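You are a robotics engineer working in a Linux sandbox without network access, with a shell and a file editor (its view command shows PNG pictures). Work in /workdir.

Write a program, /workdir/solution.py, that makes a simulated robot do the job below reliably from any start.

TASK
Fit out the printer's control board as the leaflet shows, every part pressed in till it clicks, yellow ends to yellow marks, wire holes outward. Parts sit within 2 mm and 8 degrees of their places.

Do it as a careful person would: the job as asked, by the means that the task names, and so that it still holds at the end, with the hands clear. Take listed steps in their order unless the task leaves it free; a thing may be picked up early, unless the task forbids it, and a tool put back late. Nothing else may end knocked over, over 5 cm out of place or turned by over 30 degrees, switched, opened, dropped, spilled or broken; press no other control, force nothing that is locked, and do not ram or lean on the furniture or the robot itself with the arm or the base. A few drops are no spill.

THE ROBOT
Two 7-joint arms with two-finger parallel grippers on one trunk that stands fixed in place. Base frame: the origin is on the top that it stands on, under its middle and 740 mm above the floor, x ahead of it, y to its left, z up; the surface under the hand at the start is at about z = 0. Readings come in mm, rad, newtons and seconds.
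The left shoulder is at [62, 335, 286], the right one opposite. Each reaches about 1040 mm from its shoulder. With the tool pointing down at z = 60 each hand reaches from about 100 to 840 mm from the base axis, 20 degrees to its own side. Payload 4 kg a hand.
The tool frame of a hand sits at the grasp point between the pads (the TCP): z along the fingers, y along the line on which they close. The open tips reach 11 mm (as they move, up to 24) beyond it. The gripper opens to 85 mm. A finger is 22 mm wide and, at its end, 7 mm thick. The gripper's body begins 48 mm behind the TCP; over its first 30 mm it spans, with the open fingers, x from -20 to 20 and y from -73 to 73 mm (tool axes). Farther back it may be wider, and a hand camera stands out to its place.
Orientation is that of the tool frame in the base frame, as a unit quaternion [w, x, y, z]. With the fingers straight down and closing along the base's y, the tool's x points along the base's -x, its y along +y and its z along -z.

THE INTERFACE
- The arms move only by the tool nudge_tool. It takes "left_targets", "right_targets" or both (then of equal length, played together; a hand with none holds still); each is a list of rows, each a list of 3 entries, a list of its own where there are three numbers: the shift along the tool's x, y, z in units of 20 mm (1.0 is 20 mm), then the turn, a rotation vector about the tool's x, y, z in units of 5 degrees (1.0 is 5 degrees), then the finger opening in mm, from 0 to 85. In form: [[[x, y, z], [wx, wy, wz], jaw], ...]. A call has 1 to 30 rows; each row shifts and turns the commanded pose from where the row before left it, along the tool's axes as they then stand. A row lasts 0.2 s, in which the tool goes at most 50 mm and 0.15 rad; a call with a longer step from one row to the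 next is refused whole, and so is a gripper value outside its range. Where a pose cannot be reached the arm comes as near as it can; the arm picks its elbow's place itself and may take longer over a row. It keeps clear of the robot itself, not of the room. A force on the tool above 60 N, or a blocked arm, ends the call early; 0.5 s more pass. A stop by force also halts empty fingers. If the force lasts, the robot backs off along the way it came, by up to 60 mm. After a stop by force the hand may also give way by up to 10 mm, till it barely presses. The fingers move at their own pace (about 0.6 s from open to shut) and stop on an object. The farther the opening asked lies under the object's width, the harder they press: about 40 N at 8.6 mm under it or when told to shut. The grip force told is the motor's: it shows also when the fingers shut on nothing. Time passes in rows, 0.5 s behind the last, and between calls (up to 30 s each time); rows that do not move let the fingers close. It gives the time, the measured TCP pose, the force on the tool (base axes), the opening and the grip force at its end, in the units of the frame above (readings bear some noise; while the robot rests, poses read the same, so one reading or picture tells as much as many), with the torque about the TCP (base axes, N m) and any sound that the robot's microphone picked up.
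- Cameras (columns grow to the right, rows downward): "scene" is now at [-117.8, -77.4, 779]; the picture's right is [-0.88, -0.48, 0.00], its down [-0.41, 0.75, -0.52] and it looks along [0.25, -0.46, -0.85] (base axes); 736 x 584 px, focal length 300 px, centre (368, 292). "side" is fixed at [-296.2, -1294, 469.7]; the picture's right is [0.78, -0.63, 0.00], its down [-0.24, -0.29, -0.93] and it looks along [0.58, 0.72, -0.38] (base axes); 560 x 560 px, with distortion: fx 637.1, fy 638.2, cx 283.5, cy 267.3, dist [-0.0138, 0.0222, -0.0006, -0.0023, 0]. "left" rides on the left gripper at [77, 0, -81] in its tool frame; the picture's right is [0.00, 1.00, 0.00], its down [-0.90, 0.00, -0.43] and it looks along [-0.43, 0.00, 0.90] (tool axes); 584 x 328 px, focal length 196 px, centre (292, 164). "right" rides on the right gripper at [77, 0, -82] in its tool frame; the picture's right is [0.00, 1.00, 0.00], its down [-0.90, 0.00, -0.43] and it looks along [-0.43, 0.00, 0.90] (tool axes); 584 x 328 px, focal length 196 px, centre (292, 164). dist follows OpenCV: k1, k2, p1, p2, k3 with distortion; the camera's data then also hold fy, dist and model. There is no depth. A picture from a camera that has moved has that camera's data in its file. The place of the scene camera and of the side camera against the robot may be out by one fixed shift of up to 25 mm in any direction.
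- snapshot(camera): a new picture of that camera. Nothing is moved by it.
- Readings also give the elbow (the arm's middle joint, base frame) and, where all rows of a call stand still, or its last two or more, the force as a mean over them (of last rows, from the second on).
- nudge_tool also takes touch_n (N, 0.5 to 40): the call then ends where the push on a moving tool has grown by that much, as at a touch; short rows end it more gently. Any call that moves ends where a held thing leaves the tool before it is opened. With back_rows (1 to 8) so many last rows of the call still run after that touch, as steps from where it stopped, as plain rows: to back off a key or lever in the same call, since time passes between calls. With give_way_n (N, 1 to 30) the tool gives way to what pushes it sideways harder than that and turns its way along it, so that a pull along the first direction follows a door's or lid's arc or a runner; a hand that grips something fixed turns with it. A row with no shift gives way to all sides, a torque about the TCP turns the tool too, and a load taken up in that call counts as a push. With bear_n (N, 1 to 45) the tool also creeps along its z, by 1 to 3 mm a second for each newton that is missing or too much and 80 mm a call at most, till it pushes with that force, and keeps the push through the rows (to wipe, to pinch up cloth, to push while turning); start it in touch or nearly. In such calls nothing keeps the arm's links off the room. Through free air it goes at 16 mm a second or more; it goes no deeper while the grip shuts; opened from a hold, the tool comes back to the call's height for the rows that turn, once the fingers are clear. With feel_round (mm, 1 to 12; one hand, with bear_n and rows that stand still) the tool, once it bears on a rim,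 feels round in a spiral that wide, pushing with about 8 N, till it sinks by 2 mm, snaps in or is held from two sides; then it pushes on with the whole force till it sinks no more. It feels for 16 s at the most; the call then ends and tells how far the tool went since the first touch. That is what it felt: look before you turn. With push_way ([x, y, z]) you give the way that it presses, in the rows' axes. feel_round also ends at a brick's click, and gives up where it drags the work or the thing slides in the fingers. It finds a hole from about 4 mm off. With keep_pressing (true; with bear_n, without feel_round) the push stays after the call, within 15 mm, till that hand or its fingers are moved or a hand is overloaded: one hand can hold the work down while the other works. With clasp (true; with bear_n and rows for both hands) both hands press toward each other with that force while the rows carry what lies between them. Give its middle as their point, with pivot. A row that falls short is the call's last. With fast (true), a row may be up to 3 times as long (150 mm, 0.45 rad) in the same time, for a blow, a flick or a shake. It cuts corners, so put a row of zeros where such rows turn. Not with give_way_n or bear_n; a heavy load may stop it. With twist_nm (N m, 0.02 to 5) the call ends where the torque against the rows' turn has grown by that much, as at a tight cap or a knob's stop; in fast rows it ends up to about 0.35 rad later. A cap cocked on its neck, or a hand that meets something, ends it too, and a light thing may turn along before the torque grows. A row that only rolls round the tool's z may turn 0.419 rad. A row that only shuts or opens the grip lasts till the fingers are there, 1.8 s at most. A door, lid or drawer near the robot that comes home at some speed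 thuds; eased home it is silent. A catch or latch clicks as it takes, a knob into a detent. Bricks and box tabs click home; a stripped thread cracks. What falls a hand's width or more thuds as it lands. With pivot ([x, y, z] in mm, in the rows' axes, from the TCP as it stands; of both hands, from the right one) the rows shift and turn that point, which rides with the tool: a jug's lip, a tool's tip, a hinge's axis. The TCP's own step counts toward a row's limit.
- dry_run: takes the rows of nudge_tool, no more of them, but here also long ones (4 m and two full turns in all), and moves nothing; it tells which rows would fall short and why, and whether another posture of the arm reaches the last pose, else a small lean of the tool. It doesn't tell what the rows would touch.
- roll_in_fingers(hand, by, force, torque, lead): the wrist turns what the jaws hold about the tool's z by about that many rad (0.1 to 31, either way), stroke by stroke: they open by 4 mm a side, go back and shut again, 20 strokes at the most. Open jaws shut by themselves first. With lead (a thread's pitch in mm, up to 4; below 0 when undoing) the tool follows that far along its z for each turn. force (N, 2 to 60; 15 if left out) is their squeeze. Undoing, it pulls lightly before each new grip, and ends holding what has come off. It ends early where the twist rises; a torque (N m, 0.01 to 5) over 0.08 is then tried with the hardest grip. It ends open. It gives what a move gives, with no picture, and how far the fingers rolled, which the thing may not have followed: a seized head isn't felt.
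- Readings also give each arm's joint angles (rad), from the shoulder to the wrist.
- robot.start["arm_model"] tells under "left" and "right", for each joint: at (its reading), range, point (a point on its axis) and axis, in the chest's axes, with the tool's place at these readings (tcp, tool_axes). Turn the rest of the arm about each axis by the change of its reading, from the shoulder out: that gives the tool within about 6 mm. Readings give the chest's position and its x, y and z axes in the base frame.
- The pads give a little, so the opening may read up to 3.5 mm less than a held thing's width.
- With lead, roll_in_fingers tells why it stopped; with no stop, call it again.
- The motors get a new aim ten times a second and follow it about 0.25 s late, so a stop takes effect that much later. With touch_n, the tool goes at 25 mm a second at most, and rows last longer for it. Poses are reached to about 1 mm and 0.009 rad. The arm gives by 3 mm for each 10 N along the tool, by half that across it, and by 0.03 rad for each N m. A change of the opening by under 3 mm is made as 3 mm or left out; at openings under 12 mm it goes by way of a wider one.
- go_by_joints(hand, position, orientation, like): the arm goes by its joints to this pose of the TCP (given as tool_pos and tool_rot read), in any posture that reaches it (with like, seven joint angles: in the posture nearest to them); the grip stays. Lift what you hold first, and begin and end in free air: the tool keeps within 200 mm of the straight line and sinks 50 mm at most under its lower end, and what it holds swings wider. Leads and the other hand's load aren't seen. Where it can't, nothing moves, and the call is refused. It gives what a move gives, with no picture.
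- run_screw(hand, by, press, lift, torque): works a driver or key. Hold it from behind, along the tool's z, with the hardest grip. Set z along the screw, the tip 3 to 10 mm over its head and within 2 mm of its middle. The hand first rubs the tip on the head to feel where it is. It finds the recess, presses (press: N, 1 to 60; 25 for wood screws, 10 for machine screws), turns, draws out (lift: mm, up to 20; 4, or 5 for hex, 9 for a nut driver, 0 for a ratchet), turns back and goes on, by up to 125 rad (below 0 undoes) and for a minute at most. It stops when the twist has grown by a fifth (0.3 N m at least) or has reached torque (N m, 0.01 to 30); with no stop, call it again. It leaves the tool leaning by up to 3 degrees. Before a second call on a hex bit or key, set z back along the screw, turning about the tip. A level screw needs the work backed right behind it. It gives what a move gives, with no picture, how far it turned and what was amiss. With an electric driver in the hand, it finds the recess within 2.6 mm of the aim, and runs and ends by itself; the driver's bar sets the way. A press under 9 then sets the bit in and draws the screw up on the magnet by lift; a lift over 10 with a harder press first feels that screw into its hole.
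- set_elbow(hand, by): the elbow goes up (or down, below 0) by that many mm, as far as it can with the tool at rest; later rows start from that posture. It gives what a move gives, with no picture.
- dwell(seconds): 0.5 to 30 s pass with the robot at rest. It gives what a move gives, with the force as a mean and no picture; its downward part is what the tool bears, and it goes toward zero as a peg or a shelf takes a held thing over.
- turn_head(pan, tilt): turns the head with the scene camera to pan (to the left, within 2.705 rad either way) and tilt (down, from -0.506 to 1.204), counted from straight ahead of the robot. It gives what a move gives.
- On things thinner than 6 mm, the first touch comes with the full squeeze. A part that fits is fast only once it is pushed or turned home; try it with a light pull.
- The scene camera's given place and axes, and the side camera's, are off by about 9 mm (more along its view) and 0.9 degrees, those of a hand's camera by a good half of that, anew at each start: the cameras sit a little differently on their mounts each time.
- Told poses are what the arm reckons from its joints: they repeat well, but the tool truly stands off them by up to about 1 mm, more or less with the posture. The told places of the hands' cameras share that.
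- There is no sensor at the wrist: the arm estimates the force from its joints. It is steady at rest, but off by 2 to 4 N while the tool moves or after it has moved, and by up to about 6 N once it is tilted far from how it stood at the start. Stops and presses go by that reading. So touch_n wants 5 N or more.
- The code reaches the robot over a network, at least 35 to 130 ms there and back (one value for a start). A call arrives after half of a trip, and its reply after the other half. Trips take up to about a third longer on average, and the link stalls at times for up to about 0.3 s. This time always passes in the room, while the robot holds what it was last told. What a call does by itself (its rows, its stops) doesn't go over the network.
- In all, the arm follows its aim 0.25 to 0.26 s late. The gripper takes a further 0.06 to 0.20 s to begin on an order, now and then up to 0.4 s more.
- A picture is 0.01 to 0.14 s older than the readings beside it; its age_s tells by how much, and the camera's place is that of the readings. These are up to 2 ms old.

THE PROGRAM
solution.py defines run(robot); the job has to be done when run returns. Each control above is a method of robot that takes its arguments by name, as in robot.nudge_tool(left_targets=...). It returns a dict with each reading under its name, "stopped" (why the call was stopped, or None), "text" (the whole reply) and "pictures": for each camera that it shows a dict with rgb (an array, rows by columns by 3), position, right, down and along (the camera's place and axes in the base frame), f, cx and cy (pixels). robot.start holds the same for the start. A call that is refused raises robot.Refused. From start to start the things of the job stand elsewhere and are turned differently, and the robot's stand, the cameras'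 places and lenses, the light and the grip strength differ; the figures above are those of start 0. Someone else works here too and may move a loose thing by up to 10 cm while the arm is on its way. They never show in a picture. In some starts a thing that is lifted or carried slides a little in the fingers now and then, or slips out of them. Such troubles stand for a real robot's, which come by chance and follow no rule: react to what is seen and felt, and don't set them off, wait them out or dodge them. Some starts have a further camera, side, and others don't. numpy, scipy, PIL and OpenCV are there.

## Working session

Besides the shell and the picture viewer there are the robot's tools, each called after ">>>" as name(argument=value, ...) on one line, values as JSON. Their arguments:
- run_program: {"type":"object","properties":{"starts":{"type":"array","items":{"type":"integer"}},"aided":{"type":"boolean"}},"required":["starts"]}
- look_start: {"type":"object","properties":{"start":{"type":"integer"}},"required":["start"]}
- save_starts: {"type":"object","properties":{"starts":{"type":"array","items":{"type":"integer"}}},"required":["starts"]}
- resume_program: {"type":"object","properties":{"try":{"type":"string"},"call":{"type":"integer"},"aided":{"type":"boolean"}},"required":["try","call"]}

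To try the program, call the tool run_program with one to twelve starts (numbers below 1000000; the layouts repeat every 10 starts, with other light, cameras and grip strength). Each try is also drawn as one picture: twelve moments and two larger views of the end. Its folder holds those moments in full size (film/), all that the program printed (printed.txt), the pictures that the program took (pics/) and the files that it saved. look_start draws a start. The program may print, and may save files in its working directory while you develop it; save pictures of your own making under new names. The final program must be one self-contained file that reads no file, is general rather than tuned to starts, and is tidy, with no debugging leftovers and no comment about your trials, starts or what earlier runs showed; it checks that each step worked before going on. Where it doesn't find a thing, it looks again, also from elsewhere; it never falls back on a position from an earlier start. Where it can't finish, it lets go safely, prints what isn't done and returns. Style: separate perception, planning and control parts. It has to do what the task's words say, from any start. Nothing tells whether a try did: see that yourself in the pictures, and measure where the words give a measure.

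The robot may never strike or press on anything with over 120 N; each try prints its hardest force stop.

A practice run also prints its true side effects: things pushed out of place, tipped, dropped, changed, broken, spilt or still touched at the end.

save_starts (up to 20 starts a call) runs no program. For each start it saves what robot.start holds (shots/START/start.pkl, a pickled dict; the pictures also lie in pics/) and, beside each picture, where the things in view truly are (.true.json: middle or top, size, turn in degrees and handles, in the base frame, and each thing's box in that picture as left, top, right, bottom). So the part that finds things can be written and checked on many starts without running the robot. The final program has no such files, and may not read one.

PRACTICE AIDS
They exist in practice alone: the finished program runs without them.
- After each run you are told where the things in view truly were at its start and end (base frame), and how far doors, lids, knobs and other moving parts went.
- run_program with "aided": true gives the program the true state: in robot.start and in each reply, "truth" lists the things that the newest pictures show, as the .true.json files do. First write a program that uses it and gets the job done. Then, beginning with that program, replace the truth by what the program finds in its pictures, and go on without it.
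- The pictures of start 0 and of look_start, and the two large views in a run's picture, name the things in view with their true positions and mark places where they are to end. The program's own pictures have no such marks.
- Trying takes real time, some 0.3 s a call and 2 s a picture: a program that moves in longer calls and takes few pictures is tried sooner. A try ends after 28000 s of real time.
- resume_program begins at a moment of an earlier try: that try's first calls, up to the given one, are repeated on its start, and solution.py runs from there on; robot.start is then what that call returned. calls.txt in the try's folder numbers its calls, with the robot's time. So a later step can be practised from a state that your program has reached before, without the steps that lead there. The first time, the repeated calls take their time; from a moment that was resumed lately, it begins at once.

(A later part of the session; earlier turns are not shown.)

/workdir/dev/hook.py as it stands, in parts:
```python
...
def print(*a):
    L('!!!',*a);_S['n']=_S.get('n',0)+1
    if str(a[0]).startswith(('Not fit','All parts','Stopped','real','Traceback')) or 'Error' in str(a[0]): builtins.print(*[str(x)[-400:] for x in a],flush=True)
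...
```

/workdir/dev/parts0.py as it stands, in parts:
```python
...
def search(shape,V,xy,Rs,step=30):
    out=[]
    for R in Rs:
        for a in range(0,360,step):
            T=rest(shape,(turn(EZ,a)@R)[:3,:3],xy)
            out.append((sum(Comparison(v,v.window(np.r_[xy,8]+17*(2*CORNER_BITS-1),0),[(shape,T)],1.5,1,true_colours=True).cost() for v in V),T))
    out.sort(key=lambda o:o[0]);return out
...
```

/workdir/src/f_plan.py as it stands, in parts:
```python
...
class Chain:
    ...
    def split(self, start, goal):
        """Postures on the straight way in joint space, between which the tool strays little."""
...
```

View /workdir/start0/pics/000_scene.png

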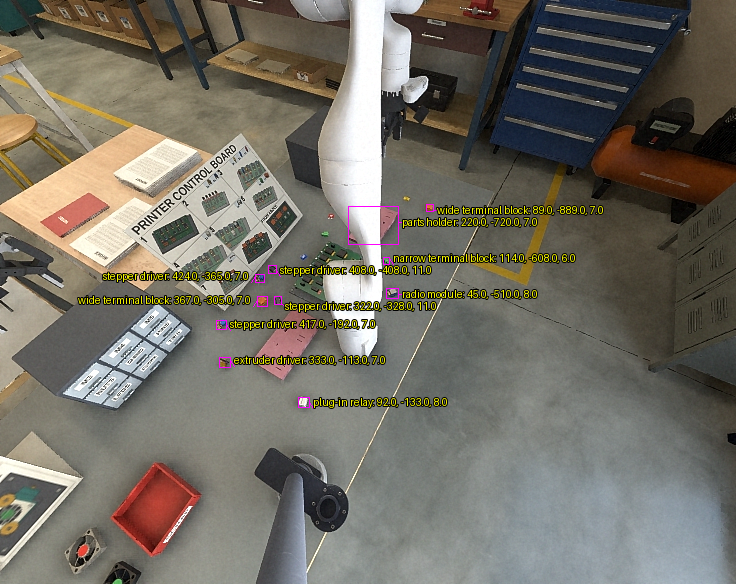

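```bash
cd /workdir && cat dev/ins.py | head -40; python3 dev/ins.py 17 all | cut -c1-200 | head -150
```

```text
import sys,glob,re
run=int(sys.argv[1]);allm=len(sys.argv)>2;from collections import Counter;C=Counter()
for d in sorted(glob.glob(f'/workdir/runs/{run:03d}_*')):
    s=d.split('start')[1];cur=None;out=[]
    for l in open(d+'/log.txt'):
        if l.startswith(' MOVE d'):
            m=re.search(r'd(\d+)_plan (.*?) \[.*?\] (\w)\w+ (h\d) tilt (\S+)',l);cur=dict(n=m[1],k=m[2],t=f'{m[3]} {m[4]} {m[5]}',p=[],seat='SEAT' in l,e='');out.append(cur)
        elif cur is None: continue
        elif l.startswith('    #') and 'bear_n' in l: cur['p'].append(('S' if 'feel_round' in l else 'p' if "15.0" in l.split('bear_n')[1][:8] else 'P')+('!' if 'snap' in l else ''))
        elif l.startswith('   height'): cur['p'][-1]+=l.split()[1]
        elif l.startswith('   final'): cur['e']+=' fin'+re.sub(r'\s+',',',l[9:].strip()).replace('[,','[')
        elif l.startswith('  SEAT'): cur['e']+=' seat'+re.sub(r'\s+',',',re.search(r'\[.*?\]',l)[0]).replace('[,','[')+re.search(r'expl (\S+)',l)[1]+' '+re.sub(r'\s+',',',l.split(' d[')[-1].strip())*('TRUE' in l)
        elif l.startswith('!!!') and cur['p'] and 'fin' not in cur['e'] and 'X' not in cur['e']: cur['e']+=' X'
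    for c in out:
        if c['p']:
            first=len(c['p'])<=2 and '!' in c['p'][-1];C[(c['k'].split()[-1] if 'terminal' not in c['k'] else 'term',first)]+=1
            if allm or not first: print(s,c['n'],c['k'][:14],c['t'],' '.join(c['p']),c['e'])
print(sorted(C.items()))
10 005 X stepper driv l h0 32>68 p-6.1 P!  fin[-0.3,-3.1,-3.7,-2.3,-0.5,-0.3] seat[-0.3,0.2,0.2,0.8,-0.6,-0.6]0.64 0.1,0.5,0.6],yaw-90.0,tilt0
10 035 Y stepper driv r h0 68>32 p-4.6 P!  fin[0.2,0.2,-3.1,0.7,-0.5,0.3] seat[-0.3,0.2,-0.5,-0.8,-0.5,-0.4]0.75 -0.7,0.8,-0.1],yaw-90.0,tilt0
10 053 Z1 stepper dri r h0 68>32 p1.21.2 S!  fin[0.2,-2.6,-0.5,1.4,-0.7,0.1] seat[-0.2,0.,-0.,-1.1,-0.6,0.6]0.84 -0.9,0.9,-0.,],yaw-90.0,tilt0
10 094 Z2 stepper dri r h1 1>0 p-5.4 P!  fin[0.6,0.6,-2.6,0.1,-0.5,0.,] seat[-0.8,0.1,0.9,0.9,2.1,0.3]0.40 -0.3,0.4,-0.1],yaw-90.0,tilt0
10 111 E extruder dri l h0 64>36 p-0.2-0.2 S-7.5 P!  fin[0.1,0.1,-3.9,-2.,-1.2,1.5] seat[-0.4,0.1,0.3,0.7,-0.7,-0.2]0.58 -0.3,0.1,1.2],yaw-89.0,tilt0
10 121 20A 20 A fuse r h0 55>32 p-3.2 P!  fin[-0.2,0.4,-3.7,-1.,0.8,-0.3] seat[0.1,-0.3,0.5,-5.,0.1,0.5]0.32 -0.7,0.8,-0.4],yaw-90.0,tilt1
10 136 15A 15 A fuse l h0 63>24 p-1.0-1.0 S-4.9 P-5.5 S-11.5 P-12.4 S-11.9 P-11.9  X
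10 150 15A 15 A fuse l h0 55>32 p-0.5-0.5 S!  fin[0.1,-1.6,-2.8,-8.1,0.,-0.7] seat[0.3,0.,0.2,0.2,-0.8,-0.1]0.87 0.9,0.4,0.5],yaw90.0,tilt1
10 166 10A 10 A fuse l h0 67>20 p-0.9-0.9 S-1.4-1.4 S-7.3 P-7.6 S-10.9 P-10.9  X
10 178 10A 10 A fuse l h0 47>40 p-6.1 P-6.2 S-10.4 P-10.2 S  X
10 201 RELAY relay r h1 8>8 p-1.6-1.6 S!  fin[0.2,0.4,0.5,-2.2,-0.8,0.1] seat[-0.2,-0.1,-1.,-2.7,3.9,-0.5]0.77 -0.4,0.7,-0.9],yaw90.0,tilt1
10 210 RADIO radio mo r h1 20>20 p-2.4 P!  fin[1.4,0.2,-2.1,-0.2,-0.4,-0.1] seat[0.2,0.1,-2.2,-0.1,2.5,0.2]0.54 -0.6,0.8,-1.1],yaw-90.0,tilt4
10 221 FAN narrow ter r h0 39>52 p-6.6 P!  fin[0.2,0.5,-2.9,1.,-0.4,-0.1] seat[-0.2,-0.1,0.9,0.4,-1.2,0.1]0.80 -0.,1.,-0.6],yaw-90.0,tilt0
10 232 HOT END narrow r h0 50>40 p-6.1 P!  fin[-0.,0.4,0.1,1.1,-0.5,0.2] seat[-0.,-0.,-0.1,2.1,0.,-0.4]0.78 -0.6,0.7,-0.3],yaw-90.0,tilt0
10 247 BED wide termi r h1 50>40 p-6.7 P!  fin[-0.9,0.4,-0.6,-0.,1.2,-0.2] seat[-1.2,-0.1,-0.1,-0.6,2.3,-0.8]0.63 -1.2,-0.2,-0.5],yaw-91.0,tilt0
10 256 POWER wide ter r h1 46>44 p-2.6 P-5.8 S!  fin[-0.7,0.4,-3.5,-0.,8.7,0.5] seat[-0.3,-1.3,-3.8,3.9,-0.4,-0.4]0.66 -0.4,-1.4,-3.8],yaw-90.0,tilt0
10 279 FANS fan bridg r h0 16>16 p1.41.4 S!  fin[-0.1,-0.4,0.1,0.,0.1,0.1] seat[1.3,0.,-0.9,0.1,0.3,-0.3]0.76 -1.5,0.6,-0.4],yaw-90.0,tilt0
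11 011 X stepper driv r h0 68>32 p0.40.4 S!  fin[-0.4,2.4,-1.6,4.3,0.2,0.7] seat[-0.7,0.4,-0.1,-1.7,0.7,0.3]0.76 -1.,0.3,0.6],yaw-90.0,tilt0
11 038 Y stepper driv r h1 8>8 p-5.5 P!  fin[0.6,0.2,-1.5,-0.1,0.1,-0.2] seat[-0.1,0.3,-0.3,0.2,-0.1,0.3]0.67 -0.5,0.6,0.8],yaw-91.0,tilt0
11 086 E extruder dri r h1 0>0 p-5.1 P!  fin[0.,-0.,-2.3,-0.5,-0.3,0.1] seat[-0.5,0.3,-0.,0.2,-0.8,0.4]0.49 -0.4,0.8,0.3],yaw-90.0,tilt0
11 121 20A 20 A fuse r h0 55>32 p-2.9 P!  fin[-0.4,0.6,-3.9,-1.2,0.1,0.,] seat[-0.3,-0.3,0.5,-2.6,-0.6,-0.,]0.33 -0.7,-0.,-0.3],yaw-90.0,tilt1
11 137 15A 15 A fuse l h0 55>32 p-1.6-1.6 S!  fin[-0.6,-3.9,-3.9,-8.1,0.1,0.,] seat[0.3,0.,0.1,-0.1,-0.9,-0.3]0.74 1.3,-0.1,1.2],yaw90.0,tilt0
11 211 RELAY relay r h1 8>8 p-1.6-1.6 S!  fin[2.1,0.2,-1.6,-0.1,-0.,0.,] seat[0.5,-0.4,0.4,-0.8,-0.5,-0.4]0.63 -0.5,-0.2,-0.,],yaw-90.0,tilt0
11 222 RADIO radio mo r h1 8>8 p-2.7 P!  fin[1.,-0.,-3.,-0.1,-0.2,-0.2] seat[0.8,0.2,2.8,0.9,-0.8,1.2]0.68 2.,0.4,3.2],yaw-89.0,tilt21
11 231 FAN narrow ter r h0 38>52 p-5.3 P!  fin[0.1,0.6,1.6,1.6,-0.4,0.3] seat[-0.1,0.1,-0.2,-0.7,-2.5,0.4]0.83 -0.1,-0.1,-0.1],yaw-91.0,tilt0
11 240 HOT END narrow r h0 54>36 p-8.0 P!  fin[0.1,0.9,-1.5,0.8,0.2,-0.1] seat[-0.1,-0.,0.1,2.2,-2.1,0.3]0.79 -0.8,-0.2,0.1],yaw-91.0,tilt0
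11 250 BED wide termi r h1 58>32 p-7.3 P!  fin[-1.6,0.,-1.,-0.4,0.7,0.3] seat[-1.3,0.3,-0.5,0.3,0.5,0.3]0.77 0.,-0.2,-0.,],yaw-90.0,tilt0
11 268 POWER wide ter r h1 58>32 p-7.1 P!  fin[-1.4,-0.,-0.3,-0.,1.,0.,] seat[-1.4,0.3,-0.6,-0.4,-0.4,-0.5]0.74 -0.2,-0.2,-0.,],yaw-90.0,tilt0
12 007 X stepper driv r h0 32>68 p-2.5 P  X
12 015 X stepper driv l h0 45>56 p!  fin[0.2,0.3,10.5,0.7,-0.1,-0.1] seat[-0.4,0.2,0.3,-1.5,-0.,0.3]0.55 -0.6,-0.5,0.8],yaw-90.0,tilt0
12 039 Y stepper driv r h0 68>32 p2.12.1 S-2.6 P-2.5 S!  fin[0.3,0.3,-1.7,-0.4,0.,-0.,] seat[-0.7,0.3,1.9,-2.6,-12.4,0.,]0.41 0.2,0.8,-0.4],yaw-90.0,tilt0
12 062 E extruder dri r h0 44>56 p-5.0 P!  fin[0.7,1.1,-2.4,1.2,-0.1,-0.3] seat[-0.4,0.2,0.6,-0.8,0.7,-0.8]0.22 0.1,-0.3,0.1],yaw-90.0,tilt0
12 079 Z1 stepper dri r h0 56>44 p-4.8 P!  fin[0.3,0.9,-3.1,1.5,-0.3,0.,] seat[0.2,0.1,-0.1,-0.3,-1.7,0.3]0.55 0.3,0.6,-0.2],yaw-90.0,tilt0
12 095 20A 20 A fuse r h0 54>32 p-3.9 P!  fin[0.7,-1.5,-3.8,-1.,0.,-0.3] seat[-0.,0.3,0.4,-4.3,0.6,-0.4]0.38 0.1,1.,-1.3],yaw90.0,tilt1
12 104 15A 15 A fuse r h0 43>44 p!  fin[0.2,-0.4,0.8,-0.2,-0.1,-0.3] seat[-0.2,0.,0.,-0.,-1.8,-0.1]0.80 0.1,0.8,-1.4],yaw90.0,tilt1
12 123 10A 10 A fuse r h0 67>20 p-3.9 P!  fin[0.6,-0.1,-3.6,-0.5,-0.,-0.2] seat[0.1,-0.,-0.6,0.5,-0.5,-0.5]0.77 0.2,1.,-1.3],yaw90.0,tilt0
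12 147 RELAY relay r h0 50>40 p-7.6 P-7.7 S-8.1 P-8.3 S-8.6 P-8.6 S-8.5 P-8.5  X
12 168 RELAY relay r h1 70>20 p-3.8 P-3.9 S-4.2 P-4.2 S-4.5 P-4.5 S-4.7 P-4.7  X
12 186 RELAY relay r h1 66>24 p-1.0-1.0 S!  fin[2.4,-0.3,-1.3,0.5,-2.6,-0.2] seat[0.1,-0.6,1.,0.4,-4.1,1.8]0.24 0.9,0.3,-0.6],yaw90.0,tilt2
12 195 RADIO radio mo r h2 40>40 p-4.1 P!  fin[-0.,-0.3,-2.1,1.,-0.1,0.3] seat[-0.6,0.5,-3.5,1.1,6.6,0.9]0.65 0.2,0.3,-1.,],yaw-90.0,tilt1
12 210 FAN narrow ter r h0 38>52 p-10.3 P!  fin[0.,1.6,-3.4,1.1,0.,-0.,] seat[-0.2,0.2,-1.8,-3.2,-0.5,-0.3]0.81 0.2,-0.,-0.7],yaw-90.0,tilt0
12 227 HOT END narrow r h0 34>56 p-7.7 P!  fin[-0.2,0.9,-2.,1.7,-0.2,-0.,] seat[-0.2,0.2,-1.5,-2.5,-1.,-0.3]0.50 0.4,-0.1,-0.7],yaw-90.0,tilt0
12 242 BED wide termi r h1 62>28 p-7.3 P!  fin[-1.5,0.2,-0.4,0.3,0.9,-0.2] seat[-0.7,0.,-0.1,-0.4,-0.4,-0.3]0.71 0.2,0.4,-1.,],yaw-90.0,tilt0
12 298 FANS fan bridg r h0 24>24 p-8.6 P!  fin[0.2,-1.3,-0.6,-0.5,-0.1,-0.4] seat[0.2,-0.4,-0.6,-0.1,-0.4,0.1]0.60 0.2,1.2,-0.6],yaw90.0,tilt0
13 012 X stepper driv r h0 64>36 p0.20.2 S-6.8 P!  fin[0.6,-0.4,-4.3,-1.8,0.4,2.,] seat[-0.,0.1,0.1,-1.,-1.9,0.3]0.69 -0.6,0.4,0.4],yaw-89.0,tilt0
13 027 Y stepper driv r h0 68>32 p0.20.2 S-5.5 P-6.5 S  fin[-4.,-2.8,2.3,-0.6,-0.1,0.,] seat[-0.4,-0.,-1.9,0.8,-3.2,0.1]0.42 -3.,-19.5,0.6],yaw89.0,tilt90
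13 038 Z1 stepper dri r h0 60>40 p5.95.9 S  X
13 063 Z1 stepper dri r h0 68>32 p0.00.0 S-1.6-1.6 S-2.8 P-2.8 S-4.7 P-5.2  X
13 084 Z1 stepper dri r h0 45>24 p-14.2 P-14.8 S-12.8 P-12.9 S-17.3 P-17.6 S-12.6 P-12.9  X
13 130 Z2 stepper dri r h0 52>48 p-4.3 P!  fin[-0.1,-0.6,-2.4,-1.2,0.4,-0.6] seat[0.4,-0.1,1.4,-1.2,1.4,0.1]-0.19 -0.1,0.3,0.8],yaw-90.0,tilt0
13 149 E extruder dri r h0 68>32 p-0.3-0.3 S!  fin[-0.5,-2.1,-1.9,-3.8,1.2,-1.,] seat[-0.2,-0.1,-0.,1.,-0.4,-0.7]0.46 -0.4,0.,0.8],yaw-91.0,tilt0
13 165 Z1 stepper dri r h1 4>4 p!  fin[0.2,-0.,-0.4,0.2,0.1,0.1] seat[-0.1,-0.,-0.4,0.3,0.2,0.4]0.14 -0.2,-0.7,0.9],yaw-90.0,tilt0
13 180 20A 20 A fuse r h0 55>32 p-2.7 P!  fin[0.4,0.5,-2.5,-0.5,-0.2,-0.6] seat[-0.2,0.3,0.,-0.7,-1.1,-0.3]0.37 -0.4,0.2,-0.1],yaw90.0,tilt1
13 189 15A 15 A fuse r h0 42>44 p-2.9 P!  fin[0.2,-0.7,-2.5,-0.7,0.3,-0.7] seat[-0.,0.,-0.2,0.1,-2.4,-0.1]0.83 -0.,0.9,0.,],yaw90.0,tilt0
13 207 10A 10 A fuse r h0 55>32 p-2.4 P!  fin[0.5,0.9,-4.5,-0.,-0.2,-0.2] seat[0.1,0.,-0.4,-0.4,-1.2,-0.4]0.59 -0.1,0.6,-0.,],yaw90.0,tilt1
13 226 RELAY relay r h0 54>36 p-2.2 P-2.5 S-5.4 P-5.5 S-6.7 P-6.7 S-6.9 P-6.9  X
13 264 RELAY relay r h0 38>52 p-2.0 P!  fin[-0.3,-1.1,-0.7,-1.,0.3,-0.5] seat[-0.,-0.,0.7,3.8,-0.7,-0.,]-1.38 -0.,0.2,0.1],yaw-90.0,tilt1
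13 273 RADIO radio mo l h2 4>4 p-4.6 P!  fin[-0.6,-0.1,-1.5,-0.5,0.3,-1.1] seat[0.2,-0.3,-0.3,3.7,0.9,-1.4]0.47 1.,-1.7,-2.3],yaw-91.0,tilt1
13 292 FAN narrow ter r h0 22>68 p-7.4 P!  fin[-0.2,1.4,-1.3,2.,-0.3,-0.1] seat[0.,0.,-0.4,-0.2,-3.2,0.4]0.68 -0.9,-0.5,-0.1],yaw-90.0,tilt0
13 309 HOT END narrow l h0 70>20 p-2.1 P-3.6 S!  fin[-0.8,-0.1,-2.4,1.3,0.3,-0.7] seat[-0.1,-0.,-0.1,0.1,-1.6,0.1]0.57 -0.7,2.2,-1.5],yaw-91.0,tilt0
13 318 BED wide termi r h1 61>44 p-7.8 P!  fin[-1.4,0.5,-3.,0.1,1.,-0.2] seat[-0.2,-0.4,-1.2,-0.9,2.4,0.9]0.18 0.3,-0.3,0.2],yaw-89.0,tilt0
13 333 POWER wide ter r h1 50>40 p-7.1 P!  fin[-1.3,0.4,-0.9,0.2,1.,-0.1] seat[-0.8,-0.1,-0.2,-0.2,-0.8,0.1]0.50 0.6,0.2,0.3],yaw-90.0,tilt0
13 348 FANS fan bridg r h0 4>4 p-1.8-1.8 S!  fin[-0.8,-0.3,-1.9,0.,1.5,-0.9] seat[-0.2,0.4,0.4,0.1,-0.1,0.1]0.69 0.,0.5,1.5],yaw-90.0,tilt0
14 018 X stepper driv r h0 68>32 p-5.2 P!  fin[0.1,-0.7,-2.5,-0.6,-0.2,-0.4] seat[-0.1,-0.,-0.3,-0.1,-0.7,0.,]0.84 -0.,0.8,0.7],yaw-91.0,tilt0
14 086 E extruder dri r h0 36>64 p-3.2 P!  fin[0.5,0.3,2.1,-0.1,-0.3,0.1] seat[-0.4,0.5,1.4,-1.1,1.,-1.3]0.59 0.1,0.5,0.5],yaw-90.0,tilt0
14 117 20A 20 A fuse r h0 23>64 p-2.1 P!  fin[0.4,-0.7,-0.6,-1.3,-0.1,-0.,] seat[-0.1,0.3,-0.5,2.3,-1.,-0.5]0.69 -0.,0.7,-0.2],yaw90.0,tilt0
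14 132 15A 15 A fuse r h0 55>32 p-1.8-1.8 S!  fin[-0.2,-0.8,-2.2,-5.,0.1,0.1] seat[-0.1,-0.,-0.1,-0.4,-1.7,0.2]0.89 0.3,0.9,0.6],yaw90.0,tilt0
14 142 10A 10 A fuse r h0 67>20 p-2.3 P!  fin[0.2,0.5,-4.1,-0.5,0.2,-0.1] seat[0.3,0.2,-0.,0.5,-0.8,-0.8]0.76 0.4,0.5,0.3],yaw90.0,tilt1
14 218 RELAY relay r h1 16>16 p-2.6 P!  fin[0.2,0.3,-1.8,-0.1,0.4,-0.3] seat[-1.,0.1,0.3,-0.5,2.5,0.1]0.52 0.2,-0.3,0.8],yaw90.0,tilt0
14 227 RADIO radio mo r h2 25>24 p-1.3-1.3 S!  fin[0.3,0.4,-0.8,-2.,-0.7,0.1] seat[-0.3,-0.2,-4.,-1.,5.7,0.5]0.65 0.2,0.1,0.7],yaw-90.0,tilt1
14 236 FAN narrow ter r h0 22>68 p0.50.5 S!  fin[0.3,0.4,2.2,2.9,-0.,-0.1] seat[-0.,-0.,0.4,0.2,-1.7,0.7]0.73 0.2,-1.,0.6],yaw-90.0,tilt0
14 253 HOT END narrow l h0 66>24 p!  fin[0.7,0.6,-0.3,-0.1,0.3,0.4] seat[0.4,0.,-0.1,1.4,-2.4,0.6]0.58 -0.2,0.2,-0.3],yaw-90.0,tilt0
14 262 BED wide termi r h1 50>40 p-5.9 P!  fin[-1.7,0.,-0.6,-0.3,1.5,0.4] seat[-1.6,0.4,1.6,2.3,12.2,-2.1]-0.05 0.4,-0.3,0.5],yaw-89.0,tilt0
14 277 POWER wide ter r h1 50>40 p0.70.7 S!  fin[-3.2,0.1,0.2,0.2,1.8,0.3] seat[-0.9,0.4,0.2,-0.3,1.8,0.7]0.69 0.3,0.,0.5],yaw-90.0,tilt0
14 293 FANS fan bridg r h0 4>4 p-7.7 P!  fin[0.1,0.3,-0.6,-0.,0.,-0.2] seat[-0.3,0.2,0.2,0.1,0.2,-0.,]0.60 0.5,0.5,1.5],yaw90.0,tilt0
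15 022 X stepper driv l h0 68>32 p-4.7 P!  fin[-0.2,-2.,-1.8,-1.3,0.2,-0.2] seat[-0.3,-0.1,-0.1,0.4,1.4,0.3]0.89 -0.5,-0.,0.8],yaw-90.0,tilt0
15 042 Y stepper driv r h0 52>48 p!  fin[0.3,0.4,0.1,0.5,-0.1,-0.2] seat[-0.2,0.,-1.4,-0.4,1.4,-0.1]0.30 -0.2,-0.1,0.5],yaw-90.0,tilt0
15 059 Z1 stepper dri r h0 68>32 p-4.8 P!  fin[0.2,0.8,-3.2,0.9,-0.4,0.3] seat[-0.3,-0.1,0.1,-0.1,0.3,-0.3]0.72 -0.1,-0.2,0.7],yaw-90.0,tilt0
15 077 Z2 stepper dri r h1 4>4 p-5.6 P!  fin[0.1,0.3,-1.9,-0.,0.3,0.6] seat[0.1,0.1,-1.8,-0.6,2.9,0.2]0.51 -0.,-0.1,0.8],yaw-90.0,tilt0
15 099 E extruder dri r h1 0>0 p-6.2 P!  fin[0.4,0.1,-3.1,-0.,-0.1,0.4] seat[-0.5,-0.,0.4,-0.1,-0.,0.1]0.11 -0.3,0.,0.8],yaw-90.0,tilt0
15 108 20A 20 A fuse r h0 47>40 p!  fin[0.2,-1.1,-0.8,-0.4,0.4,0.1] seat[0.3,-0.1,-0.1,3.6,0.8,0.2]-0.29 -0.,-0.1,0.2],yaw-90.0,tilt1
15 123 15A 15 A fuse l h0 55>32 p-2.3 P-6.8 S-11.0 P-10.9 S-11.0 P-10.9 S-10.8 P-10.8  X
15 135 15A 15 A fuse l h0 43>44 p-1.8-1.8 S!  fin[-0.,-1.6,-0.4,-8.,-1.3,1.1] seat[-0.2,0.4,0.4,0.6,-0.5,-0.2]0.86 0.6,0.4,0.2],yaw90.0,tilt1
15 152 10A 10 A fuse l h0 67>20 p-1.4-1.4 S-4.8 P!  fin[-0.8,1.2,-3.6,-1.3,-0.4,1.9] seat[0.2,-0.,-0.1,-0.6,-1.2,-0.4]0.88 -0.2,0.4,0.8],yaw90.0,tilt1
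15 215 RELAY relay r h0 50>40 p-7.2 P-7.4 S-7.3 P-7.4 S-7.5 P-7.6 S-7.5 P-7.4  X
15 233 RELAY relay r h1 30>60 p-2.2 P!  fin[1.6,0.3,0.1,-0.2,-1.4,0.1] seat[0.4,-0.1,-0.4,-1.5,2.7,0.3]0.25 -0.8,-0.2,0.1],yaw90.0,tilt1
15 242 RADIO radio mo r h2 20>20 p!  fin[0.,0.1,-1.4,0.4,0.2,-0.2] seat[-0.6,-0.5,-5.4,2.6,7.7,-0.6]0.34 -0.1,-0.3,1.1],yaw-90.0,tilt0
15 294 BED wide termi r h1 62>28 p-7.5 P!  fin[-1.6,0.3,-1.1,0.1,0.9,-0.3] seat[-1.2,-0.,-1.2,-0.1,-0.9,0.1]0.65 0.2,-0.,0.4],yaw-91.0,tilt0
15 304 POWER wide ter r h1 62>28 p-7.2 P!  fin[-1.6,-0.,-0.5,-0.2,0.7,0.5] seat[-1.3,-0.,-1.4,-0.7,-1.7,-0.4]0.61 0.1,-0.,0.3],yaw-90.0,tilt0
17 005 X stepper driv r h0 60>40 p0.10.1 S!  fin[0.3,-3.8,1.1,-1.,-0.4,-0.4] seat[-0.,0.1,-0.6,1.1,0.2,-0.2]0.70 -0.7,0.4,1.8],yaw-90.0,tilt0
17 024 Y stepper driv r h0 68>32 p1.11.1 S!  fin[-0.1,-1.5,-1.2,-3.5,0.3,-1.,] seat[0.4,0.1,-0.2,-0.8,-0.7,0.,]0.59 -0.5,0.4,2.1],yaw-91.0,tilt0
17 056 Z1 stepper dri r h0 69>32 p!  fin[-0.1,-2.5,-0.2,-0.6,0.2,-0.2] seat[-0.,0.1,0.2,-1.3,-0.3,-0.1]0.63 -0.8,-0.1,1.8],yaw-91.0,tilt0
17 071 Z2 stepper dri r h0 68>32 p-1.3-1.3 S!  fin[-0.5,-4.2,-2.4,-1.4,0.2,0.3] seat[-0.2,0.1,-0.4,-0.1,0.1,0.2]0.63 -0.8,0.,1.9],yaw-89.0,tilt0
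17 101 E extruder dri r h0 12>12 p-4.2 P!  fin[-3.1,-0.3,-3.3,0.3,0.3,-0.6] seat[-0.3,-0.,0.,-0.1,0.9,-1.2]0.31 2.,0.4,1.8],yaw-90.0,tilt0
17 119 20A 20 A fuse r h0 55>32 p-1.8-1.8 S-4.9 P!  fin[-0.5,-1.2,-2.8,-0.5,-1.2,1.,] seat[-0.4,-0.3,-0.4,2.5,-2.3,-0.1]0.21 -1.5,0.2,1.5],yaw90.0,tilt3
17 137 15A 15 A fuse r h0 55>32 p-3.0 P!  fin[0.6,-0.9,-2.4,-0.4,-0.5,-0.1] seat[0.6,-0.1,0.2,0.,-1.7,-0.5]0.64 -0.5,0.3,1.6],yaw90.0,tilt1
17 147 10A 10 A fuse r h0 31>56 p-4.1 P!  fin[0.6,-1.5,-0.6,-1.7,-0.,-0.3] seat[0.2,0.2,-0.1,0.7,-0.5,-0.8]0.65 -0.2,1.7,-0.9],yaw90.0,tilt1
17 171 RADIO radio mo l h2 12>12 p-2.3 P-2.8 S!  fin[-1.9,-4.1,-1.4,-1.2,0.3,-0.4] seat[0.2,-0.4,-0.7,1.9,1.1,-0.2]0.56 -0.,0.3,-2.,],yaw-90.0,tilt1
17 180 FAN narrow ter r h0 22>68 p-4.9 P!  fin[-1.7,2.8,3.4,2.,-0.5,-0.1] seat[-0.,0.,-0.8,-0.8,-3.1,0.7]0.39 0.5,-2.7,-1.1],yaw-90.0,tilt0
17 191 HOT END narrow r h0 42>48 p!  fin[-0.5,-1.5,-0.2,-0.4,-0.1,-0.1] seat[-0.2,0.,0.4,0.1,-0.1,0.2]0.29 -0.8,0.4,1.4],yaw90.0,tilt0
17 200 BED wide termi r h1 46>44 p-7.4 P!  fin[-2.2,-0.5,-1.1,-0.3,1.1,-0.3] seat[-0.9,-0.,-0.7,0.3,1.3,-0.3]0.43 0.9,0.1,1.4],yaw-90.0,tilt0
17 209 POWER wide ter r h1 42>48 p-7.5 P!  fin[-2.5,-0.8,-0.8,0.4,1.3,0.2] seat[-0.,-0.2,1.6,-0.6,8.,0.,]0.12 1.,1.,1.5],yaw-90.0,tilt0
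17 224 FANS fan bridg r h0 3>4 p-0.1-0.1 S-1.7-1.7 S  fin[-0.2,6.6,6.4,-0.5,0.9,-0.3] seat[-0.3,4.2,5.6,-0.7,-0.5,-1.,]0.61 -1.,-2.3,-6.2],yaw-91.0,tilt0
18 011 X stepper driv r h0 60>40 p!  fin[0.,-0.2,-1.3,-0.2,0.1,-0.4] seat[-0.3,0.1,-0.5,1.,-0.8,0.2]0.85 -0.8,0.4,-0.6],yaw-90.0,tilt0
18 028 Y stepper driv r h0 68>32 p!  fin[0.1,-0.2,-0.4,-0.5,-0.2,-0.2] seat[-0.1,-0.1,-1.,-2.2,1.,2.1]0.71 -0.3,0.2,-0.2],yaw-91.0,tilt0
18 045 Z1 stepper dri r h0 68>32 p-5.9 P!  fin[-0.3,-0.9,-4.4,-1.,0.6,-0.4] seat[0.3,-0.1,-1.2,0.7,1.2,0.2]0.75 -0.5,-0.,-0.2],yaw-90.0,tilt0
18 061 Z2 stepper dri r h0 68>32 p-1.9 P-4.6 S!  fin[-0.7,-0.8,-3.8,-0.7,0.,0.1] seat[0.,-0.,0.1,-1.3,-1.3,0.1]0.80 -0.6,-0.3,-0.2],yaw-89.0,tilt0
18 078 E extruder dri r h1 8>8 p-5.6 P!  fin[-0.6,-0.2,-3.3,-0.3,0.2,0.5] seat[0.,-0.,-2.1,0.,1.4,1.3]0.19 -0.5,-0.9,0.4],yaw-89.0,tilt0
18 090 20A 20 A fuse r h0 19>68 p-4.6 P!  fin[0.3,2.,-4.,-1.7,-0.2,-0.,] seat[0.1,0.2,-0.,1.3,-1.9,-0.5]0.77 0.5,-0.1,-1.2],yaw90.0,tilt0
18 105 15A 15 A fuse r h0 55>32 p-2.5 P!  fin[0.2,0.5,-4.1,-0.7,0.,-0.1] seat[0.1,-0.,0.1,0.5,-2.9,-0.3]0.66 -0.2,0.3,-0.6],yaw90.0,tilt1
18 121 10A 10 A fuse r h0 55>32 p-3.1 P!  fin[0.2,1.,-5.4,-0.6,0.,-0.5] seat[0.2,0.1,-0.2,0.3,-2.1,-0.4]0.63 -0.2,0.8,-0.5],yaw90.0,tilt1
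18 167 RELAY relay r h1 12>12 p-1.1-1.1 S!  fin[0.7,-0.,-0.5,1.4,-0.,-0.3] seat[0.8,-0.4,-0.1,1.1,0.3,-0.3]0.56 0.,0.1,-0.2],yaw-90.0,tilt1
18 178 RADIO radio mo l h1 1>0 p-0.2-0.2 S!  fin[-0.8,-1.1,-2.7,-0.3,-0.1,-0.1] seat[-0.5,0.3,-0.2,1.6,2.9,0.2]0.44 -0.4,0.4,0.2],yaw-90.0,tilt0
18 195 FAN narrow ter r h0 22>68 p-6.5 P!  fin[-0.7,1.,-1.8,2.2,-0.7,-0.,] seat[-0.,-0.1,-0.1,-0.8,-3.7,0.3]0.79 -0.6,-0.5,-0.4],yaw-90.0,tilt0
18 218 BED wide termi l h1 47>44 p!  fin[-1.2,-0.2,-0.9,-0.1,0.,-0.7] seat[-0.9,0.3,0.7,2.7,7.8,0.,]0.23 0.4,0.4,0.8],yaw-90.0,tilt0
18 228 POWER wide ter l h1 34>56 p-6.5 P!  fin[0.5,-0.3,-5.,0.1,1.3,-0.4] seat[-0.5,-0.1,1.,-1.2,1.6,-0.,]0.80 0.8,-0.,1.3],yaw-90.0,tilt0
18 238 FANS fan bridg r h0 8>8 p-3.7 P-4.9 S!  fin[-0.3,0.4,-2.1,-0.3,1.3,-0.3] seat[0.7,-0.8,-2.1,-0.1,0.9,-0.2]0.70 -0.4,0.2,-1.4],yaw90.0,tilt0
19 088 E extruder dri r h0 56>44 p-4.3 P!  fin[0.,-0.5,-2.,-0.7,-0.,0.3] seat[-1.1,-0.4,-0.2,-1.,0.5,0.5]0.66 -0.6,0.1,0.9],yaw-90.0,tilt0
19 150 20A 20 A fuse r h0 59>28 p-3.7 P!  fin[0.,-0.7,-3.1,-0.4,-0.1,0.2] seat[-0.6,0.4,0.2,-0.2,-1.,-0.3]0.59 -0.3,0.5,0.3],yaw90.0,tilt1
19 159 15A 15 A fuse r h0 55>32 p-1.9 P!  fin[0.2,-0.4,-1.,-0.5,-0.6,-0.3] seat[0.7,-0.,-0.1,0.2,-3.4,-0.7]0.81 0.2,0.7,0.5],yaw90.0,tilt0
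19 174 10A 10 A fuse l h0 51>36 p-2.7 P!  fin[-1.1,-2.2,-2.5,-1.8,-0.,-0.8] seat[0.2,0.,0.1,-0.,-0.8,-0.1]0.84 1.,0.2,-0.1],yaw90.0,tilt1
19 193 RELAY relay r h0 22>68 p-1.2-1.2 S!  fin[0.2,0.6,0.3,5.8,1.,-1.3] seat[0.3,-1.1,2.1,5.9,1.5,-0.2]0.83 -0.3,0.6,0.1],yaw89.0,tilt3
19 228 FAN narrow ter r h0 22>68 p-6.9 P!  fin[0.2,-0.1,-0.1,1.1,-0.2,-0.2] seat[0.3,-0.1,-0.2,-1.,-3.2,0.6]0.77 -0.4,-0.4,0.9],yaw-90.0,tilt0
19 239 HOT END narrow l h0 66>24 p-8.0 P!  fin[-0.9,0.5,-0.3,0.7,-0.3,0.1] seat[-0.,0.3,0.1,1.9,-1.5,0.5]0.64 0.9,-0.1,-0.3],yaw-90.0,tilt0
19 254 BED wide termi r h1 62>28 p!  fin[-1.1,-0.,-1.,-0.,0.1,-0.,] seat[-1.1,0.,-0.6,-0.2,-0.7,-0.3]0.69 0.2,-0.1,0.5],yaw-90.0,tilt0
19 264 POWER wide ter r h1 58>32 p!  fin[-1.3,0.1,-0.9,-0.1,0.1,0.1] seat[-1.3,-0.,-0.4,0.2,0.5,-0.,]0.70 0.2,-0.3,0.2],yaw-90.0,tilt0
[(('bridge', False), 2), (('bridge', True), 4), (('driver', False), 9), (('driver', True), 30), (('fuse', False), 6), (('fuse', True), 23), (('module', False), 1), (('module', True), 7), (('relay', Fa
```

```bash
cd /workdir && cat > dev/hs.py <<'E'
import sys,glob,re,numpy as np
np.set_printoptions(precision=1,suppress=True,linewidth=200)
run=int(sys.argv[1]);R=[]
for d in sorted(glob.glob(f'/workdir/runs/{run:03d}_*')):
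    s=d.split('start')[1];cur=None
    for l in open(d+'/log.txt'):
        if l.startswith(' MOVE d'):
            m=re.search(r'd(\d+)_plan (.*?) \[.*?\] (\w)\w+ (h\d) tilt (\S+)',l);cur=dict(s=s,n=m[1],k=m[2],t=m[5],h=[],seat='SEAT' in l,ok=False);R.append(cur)
        elif cur and l.startswith('  HAND'):
            cur['h'].append(np.r_[np.array(re.search(r'\[(.*?)\]',l)[1].split(),float),float(re.search(r'expl (\S+)',l)[1])])
        elif cur and l.startswith('   final'): cur['ok']=True
from collections import defaultdict
K=defaultdict(list)
for c in R:
    if c['seat'] and len(c['h'])==3 and c['ok']:
        k=[w for w in('driver','fuse','relay','radio','narrow','wide','bridge') if w in c['k']][0];K[k].append(np.array(c['h']))
for k,v in K.items():
    v=np.array(v);print(k,len(v))
    for i in range(3): print('   med',np.median(v[:,i],0),'mad',1.48*np.median(abs(v[:,i]-np.median(v[:,i],0)),0),'max',abs(v[:,i]).max(0))
    d=v[:,2]-v[:,0];print('   3-1 mad',1.48*np.median(abs(d),0),' >1.5:',(np.linalg.norm(d[:,:3],axis=1)>1.5).sum())
E
python3 dev/hs.py 17; cat dev/hv.py; grep -n "RADIO" -A32 runs/017_start11/log.txt | sed -n 1,60p | cut -c1-170 | tail -22
```

```text
driver 35
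   med [-0.2  0.   1.4  0.   2.4  0.   0.7] mad [1.  0.4 1.2 0.3 1.9 0.4 0.1] max [ 4.8  1.2  9.5  0.5 16.6  1.1  0.9]
   med [ 0.2  0.2  0.9 -0.1  1.7  0.1  0.7] mad [1.5 0.6 1.5 0.1 4.1 0.4 0.2] max [ 3.6  1.7  5.1  1.6 10.   1.3  0.9]
   med [ 0.9  0.  -0.3 -0.1  1.3  0.   0.6] mad [0.9 0.4 1.8 0.3 3.1 0.3 0.2] max [ 6.   1.3  4.8  0.8 22.8  1.1  0.9]
   3-1 mad [1.9 0.3 2.5 0.4 4.3 0.4 0.3]  >1.5: 23
fuse 25
   med [-0.9  0.   0.7  0.1 -1.7 -0.1  0.5] mad [1.2 0.3 1.3 0.1 4.9 0.1 0.2] max [ 3.   1.2  3.5  0.7 14.1  0.8  0.8]
   med [-1.   0.   0.9  0.2  1.3 -0.2  0.3] mad [0.7 0.3 1.2 0.3 5.3 0.3 0.3] max [ 7.1  0.6  6.2  0.8 13.2  0.9  0.8]
   med [-0.5  0.1  0.7  0.1  2.1 -0.1  0.5] mad [1.2 0.3 1.6 0.3 4.1 0.3 0.5] max [10.5  1.7  4.9  0.9 29.8  0.8  0.9]
   3-1 mad [2.1 0.1 3.4 0.4 5.9 0.4 0.4]  >1.5: 17
relay 8
   med [ 0.5  0.1 -0.8  0.   3.1 -0.1  0.4] mad [2.  0.1 1.5 0.1 7.2 0.3 0.3] max [ 2.5  0.5  4.7  0.4 20.9  0.6  0.8]
   med [ 0.6  0.  -0.5  0.   0.5  0.   0.3] mad [2.3 0.4 1.5 0.2 4.7 0.1 0.1] max [ 2.6  0.6 11.   0.6 28.2  0.7  0.7]
   med [ 0.1 -0.1  0.7 -0.1 -0.4  0.1  0.3] mad [1.4 0.1 2.8 0.3 7.  0.5 0.1] max [ 4.2  0.9  9.8  0.5 31.3  0.9  0.7]
   3-1 mad [ 2.3  0.4  4.4  0.4 15.9  0.8  0.3]  >1.5: 7
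radio 8
   med [0.  0.2 1.  0.3 0.7 0.  0.4] mad [1.4 1.  2.1 0.2 2.8 0.7 0.1] max [ 2.8  1.   4.2  0.8 14.3  0.7  0.5]
   med [ 1.5  0.  -2.2 -0.2  3.6  0.1  0.5] mad [1.7 1.1 5.6 0.7 6.1 0.5 0.1] max [ 8.2  1.4  7.8  1.  33.   1.1  0.7]
   med [ 1.2  0.2 -1.8  0.1  3.2  0.1  0.5] mad [0.7 0.9 1.  0.5 1.5 0.4 0.1] max [ 3.6  1.   2.7  1.1 28.3  0.6  0.7]
   3-1 mad [2.  0.3 2.3 0.5 5.3 0.6 0.3]  >1.5: 7
narrow 15
   med [-1.4  0.1  0.9  0.1  0.5  0.   0.7] mad [1.  0.3 1.3 0.1 3.3 0.1 0.1] max [4.1 0.5 5.3 0.2 4.6 0.3 1. ]
   med [ 0.  -0.1 -0.7 -0.1 -2.6  0.3  0.2] mad [1.3 0.3 2.5 0.3 8.  0.3 0.3] max [ 3.2  1.   6.8  0.5 16.1  1.3  0.7]
   med [-0.5 -0.1  0.8 -0.1 -0.1  0.1  0.1] mad [1.9 0.4 2.7 0.1 4.1 0.1 0.3] max [ 4.5  0.7  6.2  0.5 10.2  0.6  0.7]
   3-1 mad [1.9 0.3 2.2 0.3 3.8 0.3 0.8]  >1.5: 11
wide 17
   med [ 0.1 -0.1 -0.1  0.   0.5  0.   0.7] mad [1.  0.1 1.  0.1 3.3 0.1 0.1] max [ 2.8  0.7  4.2  0.7 19.8  0.5  2.6]
   med [ 0.  -0.1  0.4  0.1  0.2 -0.1  0.6] mad [2.2 0.3 4.4 0.3 4.4 0.3 0.1] max [ 4.8  1.6  8.3  0.6 14.8  1.1  0.8]
   med [-0.7  0.   1.1  0.1  1.2 -0.1  0.4] mad [1.2 0.3 1.2 0.1 2.7 0.3 0.2] max [ 5.2  0.9 10.7  0.6 15.7  0.7  0.7]
   3-1 mad [1.8 0.3 3.  0.3 5.6 0.3 0.5]  >1.5: 14
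bridge 6
   med [-0.1  0.   0.1  0.3  0.1  0.   0.2] mad [0.2 0.4 0.7 0.4 0.1 0.1 0.2] max [0.4 0.5 0.7 1.  0.8 0.3 0.6]
   med [-0.1 -0.1 -0.1 -0.2  0.2  0.   0.4] mad [0.1 0.3 0.1 0.7 0.1 0.1 0.1] max [0.5 0.7 0.6 0.8 0.4 0.2 0.7]
   med [ 0.  -0.1 -0.1 -0.2  0.1  0.   0.5] mad [0.1 0.4 0.2 0.7 0.1 0.1 0.2] max [0.4 0.7 0.6 0.8 0.4 0.2 0.7]
   3-1 mad [0.1 0.3 0.4 1.3 0.1 0.1 0.3]  >1.5: 0
# hv.py run.start:n,... size half -> crops for HAND/CONF/SEAT dumps with the expected (green) and read (red) model, truth centre (yellow)
from load import *
import sys
def crop_at(v,c,size,half):
    u=v.project(c);s=half*v.f/apply(inverse(v.camera),c)[2]
    M=np.array([[size/2/s,0,size/2-u[0]*size/2/s],[0,size/2/s,size/2-u[1]*size/2/s]])
    im=cv2.warpAffine((np.clip(v.rgb/2.4,0,1)**.8*255).astype('u1')[...,::-1],M,(size,size),flags=cv2.INTER_CUBIC)
    return im,lambda P:np.rint(v.project(P)@M[:,:2].T+M[:,2]).astype(int)
def wire(im,px,shape,at,col):
    for cs,lo,hi in zip(apply(at,shape.corners),shape.low,shape.high):
        if np.prod(hi-lo)<8: continue
        p=px(cs)
        for a,b in BOX_EDGES: cv2.line(im,p[a].tolist(),p[b].tolist(),col,1)
def item(spec,size,half,lines=True):
    r,n=spec.split(':');a,R=dd(r,n);kind=a[0]
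    if len(a)==5: v=a[3];e=v.tool@a[2];g=v.tool@R.pose
    else: v=a[2];e=a[1];g=R.pose
    c=apply(e,kind.middle);im,px=crop_at(v,c,size,half)
    if lines: wire(im,px,kind.shape,e,(0,255,0))
    if lines and os.environ.get('R'): wire(im,px,kind.shape,g,(0,0,255))
    if v.truth:
        t=min(v.truth,key=lambda t:np.linalg.norm(np.array(t['centre'])-c));cv2.circle(im,px(np.array(t['centre'],float)).tolist(),4,(0,255,255),-1);cv2.circle(im,px(c).tolist(),3,(0,255,0),-1)
        d=(np.array(t['centre'])-c)@v.tool[:3,:3];cv2.putText(im,'tool d '+str(d.round(1)),(3,size-6),0,.45,(0,255,255),1)
    cv2.putText(im,f'{spec} v{v.n}',(3,14),0,.45,(0,255,255),1);return im
if __name__=='__main__':
    S=[];r=None
    for s in sys.argv[1].split(','):
        if ':' in s: r=s.split(':')[0]
        else: s=r+':'+s
        S.append(s)
    tile([item(s,int(sys.argv[2]),float(sys.argv[3]),not os.environ.get('N')) for s in S],'m.png',int(sys.argv[4]) if len(sys.argv)>4 else 5)
1506-   view 264 _lift<_insert
1507-  HAND d225_hand 264 [-1.3 -0.   2.   0.2 -5.2 -0.7] expl 0.31 0.1s TRUE radio module d[0.5 1.  1.2] yaw148.0 tilt0
1508-    #1194 2362 nu2 r [  43.  -575.5  142.2] F [ 0.1  0.  -1.3] g 15.9    _insert<carry_out
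1509-    #1195 2370 go r [ 109.9 -612.1  164.1] F [-0.6  0.2 -0.4] g 15.9    swing<_insert
1510-    #1196 2378 go r [ 197.8 -600.4  137.2] F [-0.7 -0.2  0.1] g 15.9    swing<_insert
1511-    #1197 2378 nu1 r [ 197.9 -600.2   97.5] F [-0.2  0.4 -0.2] g 15.9    _insert<carry_out
1512-   view 265 _aim<_insert
1513-  BOARD d226_board 265 [ 0.2 -0.3  0.3  0.  -0.3 -0. ] 0.2s
1514-  HAND d227_hand 265 [ 1.6 -0.2 -2.2 -0.2 -1.3  0.2] expl 0.50 0.1s TRUE radio module d[-1.1  0.1  1.1] yaw-90.0 tilt1
1515-    #1199 2381 nu5 r [ 197.7 -600.3   77.5] F [0.2 1.2 2.1] g 15.9 {'touch_n': 11}   feel_along<_insert
1516-   view 266 _aim<_insert
1517-  BOARD d228_board 266 [-0.   0.  -0.1 -0.1 -0.2 -0. ] 0.1s
1518-  HAND d229_hand 266 [ 1.9 -0.2 -2.7 -0.  -1.8 -0.2] expl 0.51 0.1s TRUE radio module d[-1.   0.3  1.2] yaw-90.0 tilt1
1519-    #1201 2382 nu1 r [ 197.6 -600.2   75.3] F [-0.3  0.7  2. ] g 15.9    settle_at<_insert
1520-    #1202 2383 nu4 r [ 198.4 -600.1   69.7] F [ 0.7  2.9 12.4] g 15.9 {'bear_n': 15.0}   press<press
1521-  PRESS [ 0.8  0.1 -5.6] 0.2deg None None
1522-   height -2.7 at [ 0.6  0.2  3.3 -0.1  0.2 -0.1]
1523-    #1203 2385 nu4 r [ 198.7 -600.1   63.2] F [-1.3  5.7 30.2] g 15.9 {'bear_n': 34.0}  {'heard': 'snap'} press<press
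1524-  PRESS [ 0.3  0.  -6.5] 0.2deg snap None
1525-   final [ 1.  -0.  -3.  -0.1 -0.2 -0.2]
1526-    #1204 2387 nu2 r [ 198.5 -600.1   63.6] F [-0.3  0.3  0.2] g 22.0    open_to<_release
1527-    #1205 2390 nu5 r [ 201.9 -600.5   87.8] F [ 0.8  0.  -0.9] g 22.4   {'heard': 'pop'} _release<_r
```

```bash
cd /workdir && grep -h -o "'heard': '[^']*'} [a-z_<]*" runs/017_*/log.txt | sort | uniq -c | sort -rn; grep -h "HAND" runs/017_start18/log.txt | cut -c1-70 | head -44 | awk '{print $2}' | tr '\n' ' '; cd dev; R=1 python3 hv.py 17.18:14,16,18,31,33,35,93,95,97,170,172,174,198,200,202 300 22 6
```

```text
     85 'heard': 'snap'} press<press
      2 'heard': 'pop'} press<press
      1 'heard': 'thud, thud'} swing<_pick
      1 'heard': 'pop'} settle_at<_insert
      1 'heard': 'pop'} _release<_r
d008_hand d009_hand d014_hand d016_hand d018_hand d025_hand d026_hand d031_hand d033_hand d035_hand d042_hand d043_hand d048_hand d050_hand d052_hand d058_hand d059_hand d064_hand d066_hand d068_hand d075_hand d076_hand d081_hand d083_hand d085_hand d093_hand d095_hand d097_hand d102_hand d103_hand d108_hand d110_hand d112_hand d118_hand d119_hand d124_hand d126_hand d128_hand d149_hand d150_hand d156_hand d157_hand d163_hand d164_hand 
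```

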